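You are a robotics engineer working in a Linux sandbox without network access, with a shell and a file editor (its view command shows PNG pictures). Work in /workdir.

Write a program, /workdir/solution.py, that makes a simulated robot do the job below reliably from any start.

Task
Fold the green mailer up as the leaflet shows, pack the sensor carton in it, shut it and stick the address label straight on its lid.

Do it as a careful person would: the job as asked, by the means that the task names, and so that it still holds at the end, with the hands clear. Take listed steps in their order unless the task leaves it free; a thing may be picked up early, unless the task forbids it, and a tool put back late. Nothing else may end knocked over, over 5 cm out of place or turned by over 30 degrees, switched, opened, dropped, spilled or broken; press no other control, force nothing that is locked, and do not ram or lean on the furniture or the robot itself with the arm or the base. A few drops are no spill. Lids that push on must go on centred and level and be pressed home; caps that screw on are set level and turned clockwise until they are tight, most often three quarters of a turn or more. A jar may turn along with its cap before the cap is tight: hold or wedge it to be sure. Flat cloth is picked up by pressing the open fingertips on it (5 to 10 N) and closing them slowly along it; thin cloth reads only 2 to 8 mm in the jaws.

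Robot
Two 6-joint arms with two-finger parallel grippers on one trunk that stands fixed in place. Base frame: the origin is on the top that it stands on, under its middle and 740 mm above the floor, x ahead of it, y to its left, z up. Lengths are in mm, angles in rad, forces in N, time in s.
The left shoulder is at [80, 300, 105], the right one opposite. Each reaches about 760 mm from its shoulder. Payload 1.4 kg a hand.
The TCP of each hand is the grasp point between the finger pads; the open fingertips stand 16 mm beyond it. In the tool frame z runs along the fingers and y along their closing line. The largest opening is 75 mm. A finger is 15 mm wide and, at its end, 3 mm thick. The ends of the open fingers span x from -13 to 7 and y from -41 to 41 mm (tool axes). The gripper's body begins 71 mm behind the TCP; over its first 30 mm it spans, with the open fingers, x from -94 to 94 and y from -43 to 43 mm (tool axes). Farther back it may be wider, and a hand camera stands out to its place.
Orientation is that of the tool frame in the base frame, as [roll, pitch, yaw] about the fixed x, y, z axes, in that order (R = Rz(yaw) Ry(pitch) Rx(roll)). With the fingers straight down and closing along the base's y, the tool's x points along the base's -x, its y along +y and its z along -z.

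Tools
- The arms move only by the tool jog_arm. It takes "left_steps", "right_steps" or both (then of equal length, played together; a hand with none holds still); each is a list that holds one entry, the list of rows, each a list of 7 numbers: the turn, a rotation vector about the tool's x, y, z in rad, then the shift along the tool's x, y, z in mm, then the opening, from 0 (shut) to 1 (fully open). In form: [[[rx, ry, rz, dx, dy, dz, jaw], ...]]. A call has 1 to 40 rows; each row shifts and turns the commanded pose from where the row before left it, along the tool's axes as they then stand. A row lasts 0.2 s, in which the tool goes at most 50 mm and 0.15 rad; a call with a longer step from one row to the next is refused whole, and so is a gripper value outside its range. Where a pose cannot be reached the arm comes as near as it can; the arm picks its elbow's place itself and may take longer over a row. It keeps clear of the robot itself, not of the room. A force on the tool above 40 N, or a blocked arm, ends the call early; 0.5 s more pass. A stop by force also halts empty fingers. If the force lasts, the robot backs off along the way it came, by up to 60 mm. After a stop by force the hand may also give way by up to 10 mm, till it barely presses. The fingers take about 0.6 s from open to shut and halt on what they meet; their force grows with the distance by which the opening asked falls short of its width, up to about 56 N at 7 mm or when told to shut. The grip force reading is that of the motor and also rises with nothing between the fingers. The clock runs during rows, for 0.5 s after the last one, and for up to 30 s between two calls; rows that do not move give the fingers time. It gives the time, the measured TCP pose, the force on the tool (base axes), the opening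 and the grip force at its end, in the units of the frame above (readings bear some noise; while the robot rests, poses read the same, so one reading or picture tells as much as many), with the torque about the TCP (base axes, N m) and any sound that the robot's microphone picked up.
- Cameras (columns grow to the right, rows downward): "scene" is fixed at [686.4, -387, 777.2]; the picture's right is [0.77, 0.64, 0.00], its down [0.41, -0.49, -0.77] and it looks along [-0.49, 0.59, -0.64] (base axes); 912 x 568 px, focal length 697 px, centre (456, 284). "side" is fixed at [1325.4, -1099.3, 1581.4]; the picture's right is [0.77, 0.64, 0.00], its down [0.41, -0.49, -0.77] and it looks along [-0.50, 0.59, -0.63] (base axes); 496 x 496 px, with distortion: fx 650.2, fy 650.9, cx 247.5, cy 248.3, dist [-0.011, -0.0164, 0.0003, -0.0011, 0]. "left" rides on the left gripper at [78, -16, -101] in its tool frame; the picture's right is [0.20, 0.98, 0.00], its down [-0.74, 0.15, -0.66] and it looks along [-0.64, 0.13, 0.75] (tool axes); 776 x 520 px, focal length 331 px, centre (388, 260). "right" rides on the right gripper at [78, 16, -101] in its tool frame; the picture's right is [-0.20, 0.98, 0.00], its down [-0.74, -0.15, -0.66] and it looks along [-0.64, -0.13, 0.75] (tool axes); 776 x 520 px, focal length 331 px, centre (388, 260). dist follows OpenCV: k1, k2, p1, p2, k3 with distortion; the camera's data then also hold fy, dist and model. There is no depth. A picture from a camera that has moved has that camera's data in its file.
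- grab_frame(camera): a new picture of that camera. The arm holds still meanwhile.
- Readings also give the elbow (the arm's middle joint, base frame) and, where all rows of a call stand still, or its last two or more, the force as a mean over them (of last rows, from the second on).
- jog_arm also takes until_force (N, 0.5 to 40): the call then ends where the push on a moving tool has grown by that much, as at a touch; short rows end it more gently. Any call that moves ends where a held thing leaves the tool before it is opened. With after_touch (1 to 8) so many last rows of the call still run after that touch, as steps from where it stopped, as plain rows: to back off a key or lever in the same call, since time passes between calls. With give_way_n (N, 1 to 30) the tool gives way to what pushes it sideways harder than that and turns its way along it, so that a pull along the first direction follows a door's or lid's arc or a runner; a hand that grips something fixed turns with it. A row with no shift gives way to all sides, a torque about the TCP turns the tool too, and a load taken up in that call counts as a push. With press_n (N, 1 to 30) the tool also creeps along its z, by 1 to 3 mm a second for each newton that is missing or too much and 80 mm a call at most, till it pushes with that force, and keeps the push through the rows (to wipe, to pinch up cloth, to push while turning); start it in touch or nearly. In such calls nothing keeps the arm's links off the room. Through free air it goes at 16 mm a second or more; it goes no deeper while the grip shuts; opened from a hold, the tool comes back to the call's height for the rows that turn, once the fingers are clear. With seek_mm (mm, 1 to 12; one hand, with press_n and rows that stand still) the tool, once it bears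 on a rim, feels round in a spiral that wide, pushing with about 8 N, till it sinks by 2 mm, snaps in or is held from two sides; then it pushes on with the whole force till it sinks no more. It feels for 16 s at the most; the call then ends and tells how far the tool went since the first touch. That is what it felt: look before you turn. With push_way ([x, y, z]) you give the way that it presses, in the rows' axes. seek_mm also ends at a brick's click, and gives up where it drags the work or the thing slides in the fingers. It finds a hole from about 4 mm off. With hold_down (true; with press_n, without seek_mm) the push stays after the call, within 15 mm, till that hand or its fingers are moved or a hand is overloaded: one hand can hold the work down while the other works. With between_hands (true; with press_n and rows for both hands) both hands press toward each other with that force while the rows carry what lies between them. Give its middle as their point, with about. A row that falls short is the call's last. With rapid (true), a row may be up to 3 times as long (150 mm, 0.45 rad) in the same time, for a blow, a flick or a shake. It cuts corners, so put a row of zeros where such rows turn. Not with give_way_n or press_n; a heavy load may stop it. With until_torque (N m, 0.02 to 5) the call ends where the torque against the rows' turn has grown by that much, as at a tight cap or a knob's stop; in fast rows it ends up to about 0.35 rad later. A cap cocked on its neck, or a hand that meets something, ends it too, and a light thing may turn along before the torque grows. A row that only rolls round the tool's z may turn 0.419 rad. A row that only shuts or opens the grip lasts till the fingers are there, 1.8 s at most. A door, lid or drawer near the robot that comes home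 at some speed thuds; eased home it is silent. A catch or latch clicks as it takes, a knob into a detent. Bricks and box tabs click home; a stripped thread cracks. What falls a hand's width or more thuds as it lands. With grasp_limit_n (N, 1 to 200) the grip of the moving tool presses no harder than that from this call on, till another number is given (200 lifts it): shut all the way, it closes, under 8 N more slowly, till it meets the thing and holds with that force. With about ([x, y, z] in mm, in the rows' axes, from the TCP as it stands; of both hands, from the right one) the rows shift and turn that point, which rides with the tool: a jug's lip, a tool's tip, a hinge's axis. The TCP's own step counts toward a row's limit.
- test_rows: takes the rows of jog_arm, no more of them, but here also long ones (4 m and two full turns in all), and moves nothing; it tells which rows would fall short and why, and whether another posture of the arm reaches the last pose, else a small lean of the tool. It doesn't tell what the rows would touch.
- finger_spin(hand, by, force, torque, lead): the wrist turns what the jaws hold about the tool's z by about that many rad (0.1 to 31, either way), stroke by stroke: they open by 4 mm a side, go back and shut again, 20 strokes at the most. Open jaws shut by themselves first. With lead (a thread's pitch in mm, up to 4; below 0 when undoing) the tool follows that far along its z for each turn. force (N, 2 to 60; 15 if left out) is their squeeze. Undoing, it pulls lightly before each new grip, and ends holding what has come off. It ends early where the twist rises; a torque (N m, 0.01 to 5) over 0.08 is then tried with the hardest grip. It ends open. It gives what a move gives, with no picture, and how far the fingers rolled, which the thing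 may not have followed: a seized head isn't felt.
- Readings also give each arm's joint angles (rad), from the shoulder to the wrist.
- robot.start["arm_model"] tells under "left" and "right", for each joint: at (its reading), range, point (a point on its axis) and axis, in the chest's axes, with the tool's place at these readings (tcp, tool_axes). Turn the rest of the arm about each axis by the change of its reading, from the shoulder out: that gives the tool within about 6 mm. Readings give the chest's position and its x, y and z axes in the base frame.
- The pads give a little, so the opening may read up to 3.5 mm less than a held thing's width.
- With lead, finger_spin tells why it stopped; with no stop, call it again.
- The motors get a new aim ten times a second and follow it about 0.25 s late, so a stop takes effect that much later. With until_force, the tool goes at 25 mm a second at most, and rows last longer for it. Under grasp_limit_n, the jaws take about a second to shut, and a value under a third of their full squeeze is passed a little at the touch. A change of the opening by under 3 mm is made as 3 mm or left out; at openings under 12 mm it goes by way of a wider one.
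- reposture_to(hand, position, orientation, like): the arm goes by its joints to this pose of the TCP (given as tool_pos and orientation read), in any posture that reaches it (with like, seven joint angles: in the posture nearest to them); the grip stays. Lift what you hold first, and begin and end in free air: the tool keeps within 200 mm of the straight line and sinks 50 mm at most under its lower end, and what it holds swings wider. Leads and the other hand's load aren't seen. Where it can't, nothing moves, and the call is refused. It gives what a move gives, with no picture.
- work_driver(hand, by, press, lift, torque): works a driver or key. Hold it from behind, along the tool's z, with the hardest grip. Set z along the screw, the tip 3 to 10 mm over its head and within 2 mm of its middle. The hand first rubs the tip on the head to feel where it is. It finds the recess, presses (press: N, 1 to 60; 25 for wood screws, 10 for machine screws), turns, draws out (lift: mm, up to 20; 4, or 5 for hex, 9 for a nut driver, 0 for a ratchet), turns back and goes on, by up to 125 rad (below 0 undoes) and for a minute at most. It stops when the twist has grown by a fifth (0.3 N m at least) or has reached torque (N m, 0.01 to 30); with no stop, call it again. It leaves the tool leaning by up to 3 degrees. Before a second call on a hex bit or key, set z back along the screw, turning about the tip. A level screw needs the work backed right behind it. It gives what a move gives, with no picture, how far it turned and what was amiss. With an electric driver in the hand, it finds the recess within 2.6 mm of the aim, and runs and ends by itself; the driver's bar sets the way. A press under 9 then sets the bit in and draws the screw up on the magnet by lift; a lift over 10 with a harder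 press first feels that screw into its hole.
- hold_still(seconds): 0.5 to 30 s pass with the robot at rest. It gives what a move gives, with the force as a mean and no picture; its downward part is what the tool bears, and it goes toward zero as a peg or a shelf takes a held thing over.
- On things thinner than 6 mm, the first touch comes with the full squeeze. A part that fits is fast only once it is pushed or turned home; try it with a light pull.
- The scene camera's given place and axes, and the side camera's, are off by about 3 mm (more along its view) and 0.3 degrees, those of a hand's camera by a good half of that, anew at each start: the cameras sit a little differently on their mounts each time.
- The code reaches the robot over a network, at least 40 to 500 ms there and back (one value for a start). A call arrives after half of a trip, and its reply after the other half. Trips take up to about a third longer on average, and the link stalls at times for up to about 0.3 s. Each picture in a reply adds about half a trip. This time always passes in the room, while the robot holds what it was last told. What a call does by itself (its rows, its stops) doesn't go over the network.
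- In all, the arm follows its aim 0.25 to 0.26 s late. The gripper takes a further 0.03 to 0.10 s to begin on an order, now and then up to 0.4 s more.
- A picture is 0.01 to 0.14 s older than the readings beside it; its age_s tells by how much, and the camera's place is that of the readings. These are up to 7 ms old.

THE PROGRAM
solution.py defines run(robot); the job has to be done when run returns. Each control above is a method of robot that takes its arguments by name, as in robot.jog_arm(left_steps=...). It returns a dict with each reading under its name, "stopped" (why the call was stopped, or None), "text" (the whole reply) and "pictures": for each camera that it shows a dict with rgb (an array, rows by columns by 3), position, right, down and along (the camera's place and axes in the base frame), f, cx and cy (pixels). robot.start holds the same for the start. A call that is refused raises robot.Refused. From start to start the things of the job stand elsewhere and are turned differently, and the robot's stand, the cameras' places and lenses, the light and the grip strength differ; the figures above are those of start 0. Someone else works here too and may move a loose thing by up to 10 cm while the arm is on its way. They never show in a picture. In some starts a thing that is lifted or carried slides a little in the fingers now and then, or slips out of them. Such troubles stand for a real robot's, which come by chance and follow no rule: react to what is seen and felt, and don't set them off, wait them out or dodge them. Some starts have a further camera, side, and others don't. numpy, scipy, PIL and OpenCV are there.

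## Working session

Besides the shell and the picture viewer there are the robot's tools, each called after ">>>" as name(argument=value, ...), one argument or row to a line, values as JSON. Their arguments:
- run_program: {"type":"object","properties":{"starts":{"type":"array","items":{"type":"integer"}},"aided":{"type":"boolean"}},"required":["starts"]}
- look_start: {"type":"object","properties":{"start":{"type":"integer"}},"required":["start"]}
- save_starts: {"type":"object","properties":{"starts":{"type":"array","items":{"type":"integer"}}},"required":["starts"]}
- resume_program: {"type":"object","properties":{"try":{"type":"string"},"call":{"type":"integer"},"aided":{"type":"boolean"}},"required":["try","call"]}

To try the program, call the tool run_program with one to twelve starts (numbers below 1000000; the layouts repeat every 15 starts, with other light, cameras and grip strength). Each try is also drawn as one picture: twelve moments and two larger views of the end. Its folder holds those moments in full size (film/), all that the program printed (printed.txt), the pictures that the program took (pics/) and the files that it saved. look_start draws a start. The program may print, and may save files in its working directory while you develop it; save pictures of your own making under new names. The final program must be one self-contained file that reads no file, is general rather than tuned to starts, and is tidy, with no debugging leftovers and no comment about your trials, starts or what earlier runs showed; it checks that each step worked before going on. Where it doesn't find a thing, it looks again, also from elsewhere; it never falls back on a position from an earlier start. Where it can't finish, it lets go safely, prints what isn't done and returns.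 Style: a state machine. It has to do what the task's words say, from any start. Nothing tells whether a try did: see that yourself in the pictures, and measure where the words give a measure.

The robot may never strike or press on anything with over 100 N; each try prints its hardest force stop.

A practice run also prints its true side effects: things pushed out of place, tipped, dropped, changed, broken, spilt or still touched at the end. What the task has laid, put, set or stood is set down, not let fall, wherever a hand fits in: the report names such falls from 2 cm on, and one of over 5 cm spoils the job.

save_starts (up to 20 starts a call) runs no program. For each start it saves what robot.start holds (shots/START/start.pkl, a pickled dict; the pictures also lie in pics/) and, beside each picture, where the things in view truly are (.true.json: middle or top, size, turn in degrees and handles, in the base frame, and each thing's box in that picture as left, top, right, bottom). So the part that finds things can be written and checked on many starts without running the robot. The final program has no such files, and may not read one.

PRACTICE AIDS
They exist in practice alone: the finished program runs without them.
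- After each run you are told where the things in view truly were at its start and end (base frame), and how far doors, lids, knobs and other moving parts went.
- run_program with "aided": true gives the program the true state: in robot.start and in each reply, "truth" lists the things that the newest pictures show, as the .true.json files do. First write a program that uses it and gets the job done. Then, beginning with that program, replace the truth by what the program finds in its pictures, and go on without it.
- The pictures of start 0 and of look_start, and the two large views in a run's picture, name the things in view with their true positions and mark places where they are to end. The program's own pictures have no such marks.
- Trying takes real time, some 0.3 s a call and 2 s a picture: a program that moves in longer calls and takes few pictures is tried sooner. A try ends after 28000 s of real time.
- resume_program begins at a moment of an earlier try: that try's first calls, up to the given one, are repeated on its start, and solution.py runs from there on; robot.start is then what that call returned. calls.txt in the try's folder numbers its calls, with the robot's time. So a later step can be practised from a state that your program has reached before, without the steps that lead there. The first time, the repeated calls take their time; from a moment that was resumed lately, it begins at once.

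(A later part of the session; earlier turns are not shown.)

```bash
cd /workdir; ls; wc -l src/*.py dev/*.py; cat src/e_pack.py
```

```text
dev
pics
runs
shots
solution.py
src
start0
v
   331 src/a_geom.py
   315 src/b_vision.py
   334 src/c_motion.py
   543 src/d_fold.py
   181 src/e_pack.py
    39 dev/cal.py
    16 dev/des.py
    34 dev/dj.py
    31 dev/dry.py
    13 dev/exp.py
    57 dev/flat.py
    63 dev/h.py
    16 dev/hand.py
   127 dev/lib.py
    19 dev/mont.py
    70 dev/prim.py
    12 dev/t1.py
     4 dev/t10.py
    16 dev/t11.py
     7 dev/t12.py
    48 dev/t2.py
    12 dev/t20.py
     3 dev/t21.py
     8 dev/t3.py
    21 dev/t30.py
    32 dev/t31.py
    17 dev/t32.py
    15 dev/t4.py
     7 dev/t5.py
    21 dev/t6.py
     9 dev/t7.py
    13 dev/t8.py
    14 dev/t9.py
    33 dev/tv.py
    16 dev/tv2.py
  2497 total
from d_fold import *


# ---------------------------------------------------------------- packing and shutting

CARTON = vec(115, 56, 32)
SQUARE = 86  # degrees: the two wrists leave no room to bend both wings farther
WINGS = {RIGHT: ("wing", 1), LEFT: ("wing", -1)}


class Packer(Folder):
    """Ways to pack the carton and to shut the lid over it."""

    def carton_steps(self, carton, lean, flip, turn, tilt, shift):
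        """The carton goes in tilted, so that the hand keeps off the open lid."""
        hold = placed((0, 0, 19), attitude(vec(sin(lean), 0, -cos(lean)), flip * X), TIP)
        goal = self.tracker.base() @ frame((shift, 0, CARD + CARTON[1] / 2 * sin(tilt)), rot(Y, tilt) @ rot(Z, turn))
        start, end = carton @ hold, goal @ hold
        lifted, over = frame(78 * Z) @ start, frame(goal[:3, 2] * 74) @ end
        touch = ["carton", "base"]
        return [Step(frame(55 * Z) @ start, 75), Step(start, 75, touch=touch),
                *(Step(blend(lifted, over, t), CARTON[1], touch=touch) for t in np.linspace(0, 1, 6)),
                Step(end, CARTON[1] + 5, frames=self.posed({"lid": -LID_BACK}), touch=touch)]

    def pack(self, carton):
        options = [(-abs(lean) / 10 - tilt / 4, hand, (lean, flip, turn, tilt, shift))
                   for hand, lean, flip, turn, tilt, shift
                   in product(HANDS, (0, 15, -15), SIDES, (90, -90), (6, 10, 14), (-8, -4, 0, 4))]
        hand, details = self.approach("pack the carton", partial(self.carton_steps, carton), options)
        steps = self.carton_steps(carton, *details)
        self.move(hand, steps[:1])
        self.trim(hand, steps[0])
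        self.move(hand, steps[1:2], 12)
        self.set_gap(hand, 0, grasp_limit_n=20)
        self.trace("gripped", hand)
        for step in steps[2:]:
            step.gap = 0
        self.move(hand, steps[2:-1], 20)
        self.trace("over", hand)
        self.view(hand)
        self.move(hand, steps[-1:], 10)
        self.trace("down", hand)
        self.draw_off(hand, CARTON[1] + 6, 70)
        del self.things["carton"]
        self.expect(shift=4)
        self.look("scene", hand)

    def wing_steps(self, hand, grip, low):
        """Bend the wing nearly square in the grip and lower the lid by it."""
        wing, rest, lid = WINGS[hand], self.tracker.angle(WINGS[hand]), self.tracker.angle("lid")

        def gripping(angle, lid, gap=0.0, push=0.0):
            frames = self.posed({"lid": lid, "tuck": -12, **{name: angle for name in WINGS.values()}})
            return self.grip_step(wing, grip, frames, gap, force=-push * Z)

        around, lowered = gripping(rest, lid, 24), gripping(SQUARE, low, 16)
        leaving = placed(apply(lowered.pose, TIP), gripping(SQUARE - 8, low).pose[:3, :3], TIP)
        return [Step(around.pose @ frame(-40 * Z), 24), around,
                *(gripping(angle, lid) for angle in np.linspace(rest, SQUARE, 5)),
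                *(gripping(SQUARE, angle, push=2.5) for angle in np.linspace(lid, low, 5)[1:]), lowered,
                *(Step(leaving @ frame(-back * Z), 16, frames=lowered.frames, touch=[wing]) for back in (0, 50))]

    def wing_options(self, hand, low):
        side = WINGS[hand][1]
        return [(0, hand, (hand, ((-188, side * 106), side * lean, flip), low))
                for lean, flip in product((43, 46, 49, 52, 55), SIDES)]

    def fold_wings(self, holder, low):
        """The holder keeps its wing, for the lid would spring up and let both wings out."""
        plans = {hand: self.choose("fold the wings", self.wing_steps, self.wing_options(hand, low))[1] for hand in HANDS}
        self.trace("wings", LEFT, plans)
        for hand in HANDS:
            self.arrive(hand, self.wing_steps(*plans[hand]))
        steps = {hand: self.wing_steps(*plans[hand]) for hand in HANDS}

        def together(first, last, pace, **options):
            if not self.play({hand: self.aims(hand, steps[hand][first:last]) for hand in HANDS}, pace, **options):
                raise Failed("the hands were stopped at the wings")
            self.trace("step %d" % last, LEFT)

        together(0, 2, 12)
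        together(2, 3, 12, grasp_limit_n=GRIP)
        together(3, 7, 12)
        together(7, 11, 6)
        self.holding[holder] = self.aim[holder], 18
        self.move(opposite(holder), steps[opposite(holder)][11:], 10)
        self.expect({"lid": low - 3, **{name: 87 for name in WINGS.values()}}, 3, 4)
        self.tracker.loosen("tuck", 4)
        self.look("scene", opposite(holder))

    def brace(self, hand):
        """Hold the mailer down by the top of a side wall."""
        side = WINGS[hand][1]

        def steps_of(heading, pitch, roll):
            base = self.tracker.base()
            R = base[:3, :3] @ aimed(-side * (90 + heading), pitch, side * roll)
            down = placed(apply(base, (22, side * 83, WALL + 7)), R, TIP)
            return [Step(frame(18 * Z - R[:, 2] * 20) @ down), Step(frame(5 * Z) @ down),
                    *[Step(frame(-3 * Z) @ down, force=-2 * Z)] * 3]

        options = [(-heading / 10 - abs(roll - 180) / 30, hand, (heading, pitch, roll))
                   for heading, pitch, roll in product((0, 15, 30), (25, 35, 45), (180, 135, 225, 90, 270))]
        _, details = self.approach("brace the mailer", steps_of, options)
        steps = steps_of(*details)
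        self.move(hand, steps[:2], 10)
        self.trim(hand, steps[1])
        self.move(hand, steps[2:], 10)
        self.hold_down(hand, 17, 0)
        self.trace("braces", hand)

    def tuck_steps(self, lid, rest, first, last, across):
        """A fingertip bends the tuck flap past square and then draws it down behind the front wall."""
        panel = PANELS["tuck"]
        stages = [(lid, rest - 22, 0), (lid, rest + 8, 0)]
        stages += [(lid + (52 - lid) * t, rest + (114 - rest) * t, -1) for t in np.linspace(0, 1, 7)[1:]]
        stages += [(59, 114, 3), (66, 113, 3), (72, 110, 3)]
        steps = []
        for lid, tuck, pull in stages:
            heading, pitch, roll = first + (last - first) * np.clip((lid + tuck - 40) / 120, 0, 1)
            frames = self.posed({"lid": lid, "tuck": tuck})
            R = self.tracker.base()[:3, :3] @ aimed(180 + heading, pitch, roll)
            push = max(0, panel.stiffness * min(tuck - rest, 0.44 * tuck + 7) / 33)
            force = frames["tuck"][:3, :3] @ vec(-pull * min(push, 1), 0, push)
            steps.append(Step(self.touching("tuck", (-225 - 33, across), R, frames), force=force,
                              frames=self.posed({"lid": lid, "tuck": max(tuck, rest)}), touch=["tuck"]))
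        return [Step(steps[0].pose @ frame(-25 * Z))] + steps

    def tuck_in(self):
        (holder,), start = self.holding, (self.tracker.angle("lid"), self.tracker.angle("tuck"))
        hand = opposite(holder)
        mirror = vec(WINGS[hand][1], 1, WINGS[hand][1])
        options = [(-(first[0] + last[0]) / 30, hand, (*start, vec(*first, roll) * mirror, vec(*last, roll) * mirror, 0))
                   for first, last, roll in product(((30, 75), (50, 68), (70, 58)), ((25, 40), (45, 40), (25, 52)),
                                                    (90, 135, 180, 225))]
        holding, self.holding = self.holding, {}
        _, details = self.choose("tuck the flap in", self.tuck_steps, options)
        self.holding = holding
        self.trace("tuck plan", hand, details)
        self.arrive(hand, self.tuck_steps(*details))
        self.move(hand, self.tuck_steps(*details)[:3], 8)
        self.view("scene"); self.trace("on the tuck", hand)
        self.release()
        self.holding[hand] = self.aim[hand], 0
        self.expect({"lid": start[0], "tuck": start[1] + 10}, 6, 4)
        self.brace(holder)
        del self.holding[hand]
        steps = self.tuck_steps(*details)
        for i, step in enumerate(steps[3:], 3):
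            self.move(hand, [step], 8)
            if i < 9: self.trim(hand, step, times=1 + (i == 8))
            self.view(hand if i in (5, 8, 11) else "scene")
            self.trace("tuck %d %s" % (i, self.correction[hand]), hand)
        self.correction[hand][:] = 0
        self.move(hand, [Step(steps[-1].pose @ frame(-40 * Z))], 10)
        self.expect({"lid": 70, "tuck": 99}, 5, 3)
        self.look("scene", hand)

    def shut_steps(self, heading, pitch, roll):
        R, lid = self.tracker.base()[:3, :3] @ aimed(180 + heading, pitch, roll), self.tracker.angle("lid")
        steps = []
        for angle, push in [(lid - 15, 0), *((angle, 6) for angle in np.linspace(lid, 92, 4))]:
            frames = self.posed({"lid": angle, "tuck": 90})
            steps.append(Step(self.touching("lid", (-205, 0), R, frames), force=push * frames["lid"][:3, 2],
                              frames=self.posed({"lid": max(angle, lid)}), touch=["lid", "tuck"]))
        return steps

    def shut_lid(self):
        self.release()
        options = [(pitch / 10 - heading / 10, hand, (WINGS[hand][1] * heading, pitch, WINGS[hand][1] * roll))
                   for hand, heading, pitch, roll in product(HANDS, (0, 30), (85, 70, 55), (180, 135, -135))]
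        hand, details = self.approach("shut the lid", self.shut_steps, options)
        steps = self.shut_steps(*details)
        self.move(hand, steps, 6)
        self.trace("down", hand)
        self.bear(hand, -10 * Z)
        self.trace("pressed", hand)
        self.wait(8)
        self.move(hand, steps[:1], 8)
        self.expect({"lid": 89, "tuck": 90}, 4, 3)
        self.look("scene", hand)
```

```bash
cd /workdir; cat src/c_motion.py
```

```text
from b_vision import *
from itertools import islice, product


# ---------------------------------------------------------------- moving

class Failed(Exception):
    """A step did not work."""


class Crowded(Failed):
    """The robot wants more room between its arms."""


class Step:
    """A true pose of the tool, its opening, and what it is to exert there (N at `point`, N mm).

    For planning it also tells how the mailer will then stand and which panels may be touched.
    """

    def __init__(self, pose, gap=0.0, force=(0, 0, 0), point=TIP, torque=(0, 0, 0), frames=None, touch=()):
        self.pose, self.gap, self.frames, self.touch = pose, gap, frames, touch
        self.force, self.point, self.torque = force, point, torque

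    def wrench(self):
        return np.r_[self.force, cross(self.pose[:3, :3] @ self.point, self.force) + self.torque]


class Obstacles:
    """What one arm has to keep clear of."""

    def __init__(self, cell, hand, frames=None, other=None, skip=()):
        self.cell, self.hand, self.arm = cell, hand, cell.arms[hand]
        frames = cell.tracker.frames() if frames is None else frames
        clouds = [apply(frames[name], panel.cloud) for name, panel in PANELS.items() if name not in skip]
        clouds += [cloud for name, cloud in cell.things.items() if name not in skip]
        self.cloud = np.vstack(clouds)
        name = opposite(hand)
        q, gap = other or (cell.where(name) if name in cell.holding else (cell.parking[name], 0))
        tool, points, _ = cell.tracker.true_chain(name, q)
        self.other_links = cell.arms[name].links(points)
        self.other_hand = apply(tool, np.vstack([part.cloud for part in cell.arms[name].hand_parts(gap)]))

    def over_table(self, points):
        return np.maximum(points[..., 2], points[..., 0] - self.cell.table_edge - 5).min()

    def clearances(self, q, gap):
        """Room (mm) of the fingertips to the things, of the rest of the arm to them, and to the robot."""
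        tool, points, axes = self.cell.tracker.true_chain(self.hand, q)
        parts, links = self.arm.hand_parts(gap), self.arm.links(points)
        local = apply(inv(tool), self.cloud)
        local = np.vstack([local[np.abs(local + 90 * Z).max(1) < 170], 999 * Z])
        rooms = [min(part.distance(local) - CARD / 2, self.over_table(apply(tool, part.cloud))) for part in parts]
        rooms += [min(capsule_distance(self.cloud, *link), self.over_table(link[1]) - link[2]) for link in links[1:]]
        corners = apply(tool, np.vstack([part.corners for part in parts[2:]]))
        spine = np.vstack([a + (b - a) * np.linspace(0, 1, 7)[:, None] for a, b, _ in links[2:]])
        local = apply(inv(tool), self.other_hand)
        other = [part.distance(local) for part in parts]
        other += [capsule_distance(self.other_hand, *link) for link in links[2:]]
        other += [min(capsule_distance(corners, *link), capsule_distance(spine, *link) - 50) for link in self.other_links]
        own = [capsule_distance(corners, *capsule) for capsule in MAST + links[:2]]
        own += [capsule_distance(spine, *capsule) - 50 for capsule in MAST]
        own.append((points[5] - points[0]) @ cross(axes[1], Z) - 60)
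        return min(rooms[:2]), min(rooms[2:]), min(min(own) - 5, (min(other) - self.cell.berth) / 2.5)

    def room(self, q, gap):
        return min(self.clearances(q, gap))

    def route(self, start, goal, gap, wanted=18.0):
        """Joint waypoints from start to goal that keep clear, by growing a tree from each end."""
        reach = vec(400, 400, 350, 220, 220, 110)
        ends = [(q, min(wanted, self.room(q, gap) - 1)) for q in (start, goal)]

        def length(a, b):
            return np.linalg.norm((a - b) * reach, axis=-1)

        def clear_up_to(a, b, widening=0.12):
            last, count = a, int(length(a, b) / 14) + 1
            for q in a + (b - a) * (np.arange(1, count + 1) / count)[:, None]:
                need = min([wanted] + [least + widening * length(q, end) for end, least in ends])
                if self.room(q, gap) < need:
                    return last, False
                last = q
            return b, True

        def shortened(way):
            result, at = [], 0
            while at < len(way) - 1:
                at = next((i for i in range(len(way) - 1, at + 1, -1) if clear_up_to(way[at], way[i])[1]), at + 1)
                result.append(way[at])
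            return result

        def drawn_back(q):
            pose = self.arm.pose(q)
            shifts = [-pose[:3, 2] * 45, 45 * Z, 80 * Z - pose[:3, 2] * 40, -pose[:3, 2] * 110]
            ends = [self.arm.solve(frame(shift) @ pose) for shift in shifts]
            return [[q]] + [[q, end] for end in ends if self.arm.margin(end) > 0.03 and clear_up_to(q, end, 0.02)[1]]

        if clear_up_to(start, goal)[1]:
            return [goal]
        trees = [drawn_back(start), drawn_back(goal)]
        for first, second in sorted(product(*trees), key=lambda pair: len(pair[0] + pair[1])):
            if clear_up_to(first[-1], second[-1])[1]:
                return shortened(first + second[::-1])
        random = np.random.default_rng(0)
        low, high = (self.arm.limits + (0.08, -0.08)).T
        for attempt in range(250):
            centre = start + (goal - start) * random.random()
            aim = np.clip(centre + random.standard_normal(6) * (50 + attempt) / reach, low, high)
            ways = []
            for tree in trees if attempt % 2 else trees[::-1]:
                way = tree[length(np.array([way[-1] for way in tree]), aim).argmin()]
                aim, arrived = clear_up_to(way[-1], aim)
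                if aim is way[-1]:
                    break
                tree.append(way + [aim])
                ways.append(tree[-1])
            if len(ways) == 2 and arrived:
                first, second = ways if attempt % 2 else ways[::-1]
                return shortened(first + second[-2::-1])
        if wanted > 5:
            return self.route(start, goal, gap, wanted / 2.2)
        raise Failed("found no free way for the %s arm" % self.hand)


BERTHS = (5, 25, 40, 60)  # mm kept from the other arm; the next is tried when the robot wants more


def opposite(hand):
    return RIGHT if hand == LEFT else LEFT


PARKING = {hand: frame((290, y, 160), attitude(vec(0.3, 0, -1), vec(-1, y / 400, 0)))
           for hand, y in ((LEFT, 410), (RIGHT, -410))}


class Cell:
    """The robot, moved by true poses, and what is known of the things around it."""

    def __init__(self, robot):
        self.robot, self.readings = robot, robot.start
        self.arms = {hand: Arm(robot.start, hand) for hand in HANDS}
        self.tracker = Tracker(self.arms)
        self.aim = {hand: read_pose(robot.start, hand) for hand in HANDS}
        self.opening = {hand: self.gap(hand) for hand in HANDS}
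        self.berth = BERTHS[0]
        self.correction = {hand: np.zeros(3) for hand in HANDS}
        self.things, self.table_edge, self.holding, self.adrift = {}, np.inf, {}, set()
        self.parking = {hand: self.arms[hand].solve(PARKING[hand]) for hand in HANDS}

    def joints(self, hand):
        return read_joints(self.readings, hand)

    def pose(self, hand):
        return self.tracker.true_pose(self.readings, hand)

    def gap(self, hand):
        return self.readings[hand + "_finger_gap"]

    def view(self, camera):
        view = View(camera, self.robot.grab_frame(camera=camera)["pictures"][camera], self.readings)
        self.tracker.locate(view)
        return view

    def where(self, hand):
        return self.joints(hand), self.gap(hand)

    def planned_joints(self, hand, step):
        q = self.arms[hand].solve(step.pose)
        return None if q is None else q - self.tracker[hand, "zero"]

    def rate(self, hand, steps, floor=0.0):
        """The least room (about mm) that these steps leave, to things, to the robot and to the joints' stops."""
        checked, worst = [], np.inf
        for step in steps:
            q = self.planned_joints(hand, step)
            worst = min(worst, np.degrees(self.arms[hand].margin(q)) - 3)
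            if worst < floor:
                return -np.inf
            checked.append((q, step))
        for q, step in checked[::-2] + checked[-2::-2]:
            tips, rest, robot = Obstacles(self, hand, step.frames, skip=step.touch).clearances(q, step.gap)
            worst = min(worst, rest + 2, robot)
            if worst < floor:
                return -np.inf
        return worst

    def ranked(self, steps_of, options, count=1, ample=14.0):
        """The best few of options (bonus, hand, details), by the room that `steps_of(*details)` leave plus bonus."""
        found = []
        for bonus, hand, details in sorted(options, key=lambda option: -option[0]):
            bar = found[-1][0] if len(found) == count else -np.inf
            if ample + bonus > bar:
                score = bonus + min(ample, self.rate(hand, steps_of(*details), max(0.0, bar - bonus)))
                if score > bar:
                    found = sorted(found + [(score, hand, details)], key=lambda plan: -plan[0])[:count]
        return found

    def choose(self, what, steps_of, options):
        for _, hand, details in self.ranked(steps_of, options):
            return hand, details
        raise Failed("found no room to " + what)

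    def aims(self, hand, steps):
        """The poses to command for these steps: soft joints need a lead to exert a force."""
        arm, result = self.arms[hand], []
        for step in steps:
            q = self.tracker.joints_for(hand, frame(self.correction[hand]) @ step.pose)
            if q is None:
                raise Failed("the %s arm can't reach a pose" % hand)
            lead = arm.jacobian(q)[1].T @ step.wrench() / 1000 / SERVO_STIFFNESS
            result.append((arm.pose(np.clip(q + lead, *(arm.limits + (0.01, -0.01)).T)), step.gap))
        return result

    def as_rows(self, hand, aims):
        moves = [inv(before) @ pose for (before, _), (pose, _) in zip([(self.aim[hand], 0), *aims], aims)]
        return {hand + "_steps": [[np.r_[logv(move[:3, :3]), move[:3, 3], np.clip(gap / 75, 0, 1)].tolist()
                                   for move, (_, gap) in zip(moves, aims)]]}

    def passes(self, hand, aims):
        """Ask the robot whether it would let the hand go through these aims beside the other arm."""
        if opposite(hand) not in self.holding and self.parked(opposite(hand)):
            return True
        rows = self.as_rows(hand, aims[::-1 - len(aims) // 40][::-1])
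        return "other arm" not in self.robot.test_rows(**rows)["text"]

    def play(self, aims, pace, turn=0.14, **options):
        """Run through the aims of one hand or both, by at most `pace` mm a row. False if it was stopped."""
        rows, last = {hand: [] for hand in aims}, {hand: (self.aim[hand], self.opening[hand]) for hand in aims}
        for index in range(max(map(len, aims.values()))):
            goals = {hand: way[min(index, len(way) - 1)] for hand, way in aims.items()}
            moves = [inv(last[hand][0]) @ goal[0] for hand, goal in goals.items()]
            count = int(max(max(np.linalg.norm(M[:3, 3]) / pace, np.linalg.norm(logv(M[:3, :3])) / turn)
                            for M in moves)) + 1
            for hand, (pose, gap) in goals.items():
                before = last[hand][1] if min(last[hand][1], gap) > 12 else gap
                rows[hand] += [(blend(last[hand][0], pose, t), before * (1 - t) + gap * t)
                               for t in np.arange(1, count + 1) / count]
            last = goals
        for first in range(0, len(rows[hand]), 40):
            call = {}
            for hand in aims:
                part = rows[hand][first:first + 40]
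                call.update(self.as_rows(hand, part))
                self.aim[hand], self.opening[hand] = part[-1]
            self.readings = self.robot.jog_arm(**call, **options)
            astray = [hand for hand in aims
                      if self.readings["stopped"] or hand + " hand out of reach" in self.readings["text"]]
            for hand in astray:
                self.aim[hand] = read_pose(self.readings, hand)
                self.adrift.add(hand)
            if astray:
                return False
        return True

    def anchor(self, hand):
        """After a stop the robot's aim is known only roughly: set it anew, in free air."""
        if hand in self.adrift:
            aim = self.aim[hand]
            self.readings = self.robot.reposture_to(
                hand=hand, position=aim[:3, 3].tolist(), like=self.readings[hand + "_joint angles"],
                orientation=Rotation.from_matrix(aim[:3, :3]).as_euler("xyz").tolist())
            self.adrift.discard(hand)

    def move(self, hand, steps, pace=15, **options):
        return self.play({hand: self.aims(hand, steps)}, pace, **options)

    def trim(self, hand, step, axes=np.eye(3), times=2):
        """Correct this and the following commands by what the fingertips miss of a step, along the given axes."""
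        for _ in range(times):
            miss = axes.T @ axes @ (apply(step.pose, TIP) - apply(self.pose(hand), TIP))
            if np.linalg.norm(miss) < 1.2:
                break
            miss *= min(1, 15 / np.linalg.norm(miss))
            self.correction[hand] += miss
            self.play({hand: [(frame(miss) @ self.aim[hand], self.opening[hand])]}, 10)

    def bear(self, hand, force):
        """Make the fingertips exert a further force where they are."""
        arm = self.arms[hand]
        q = arm.solve(self.aim[hand])
        lead = arm.jacobian(q)[1].T @ Step(self.aim[hand], force=force).wrench() / 1000 / SERVO_STIFFNESS
        self.play({hand: [(arm.pose(q + lead), self.opening[hand])]}, 10)

    def hold_down(self, hand, force, gap):
        """Press down until released; the fingers then open to `gap`."""
        self.holding[hand] = self.aim[hand], gap
        self.bear(hand, -force * Z)

    def release(self):
        while self.holding:
            hand, (unloaded, gap) = self.holding.popitem()
            self.play({hand: [(unloaded, self.opening[hand])]}, 10)
            self.draw_off(hand, gap, 45)

    def draw_off(self, hand, gap, distance):
        """Open the fingers where they are and draw them back."""
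        self.opening[hand], aim = gap, self.aim[hand]
        self.play({hand: [(aim, gap)] * 3 + [(aim @ frame(-distance * Z), gap)]}, 15)

    def set_gap(self, hand, gap, **options):
        self.opening[hand] = gap
        return self.play({hand: [(self.aim[hand], gap)]}, 1, **options)

    def travel(self, hand, pose, gap=0.0):
        """Go through free air to a pose."""
        arm, start = self.arms[hand], self.joints(hand)
        goal = self.tracker.joints_for(hand, pose)
        if goal is None:
            raise Failed("the %s arm can't reach a pose" % hand)
        obstacles = Obstacles(self, hand, other=self.where(opposite(hand)))
        for wanted in (18, 28, 40):
            way, aims = [start] + obstacles.route(start, goal, max(gap, self.gap(hand)), wanted), []
            for a, b in zip(way, way[1:]):
                count = int(np.abs((b - a) * (1.2, 1.2, 1, 1, 1, 1)).max() / 0.11) + 1
                aims += [(arm.pose(a + (b - a) * t), gap) for t in np.arange(1, count + 1) / count]
            if self.passes(hand, aims):
                break
        else:
            raise Crowded("the %s arm can't get past the other one" % hand)
        self.correction[hand][:] = 0
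        if not self.play({hand: aims}, 48, 0.148):
            raise Failed("the %s arm met something on its way" % hand)
        self.anchor(hand)

    def parked(self, hand):
        return np.abs(self.joints(hand) - self.parking[hand]).max() < 0.15

    def park(self, hand):
        if hand not in self.holding and not self.parked(hand):
            self.travel(hand, PARKING[hand])

    def wait(self, seconds):
        self.readings = self.robot.hold_still(seconds=max(0.5, seconds))
```

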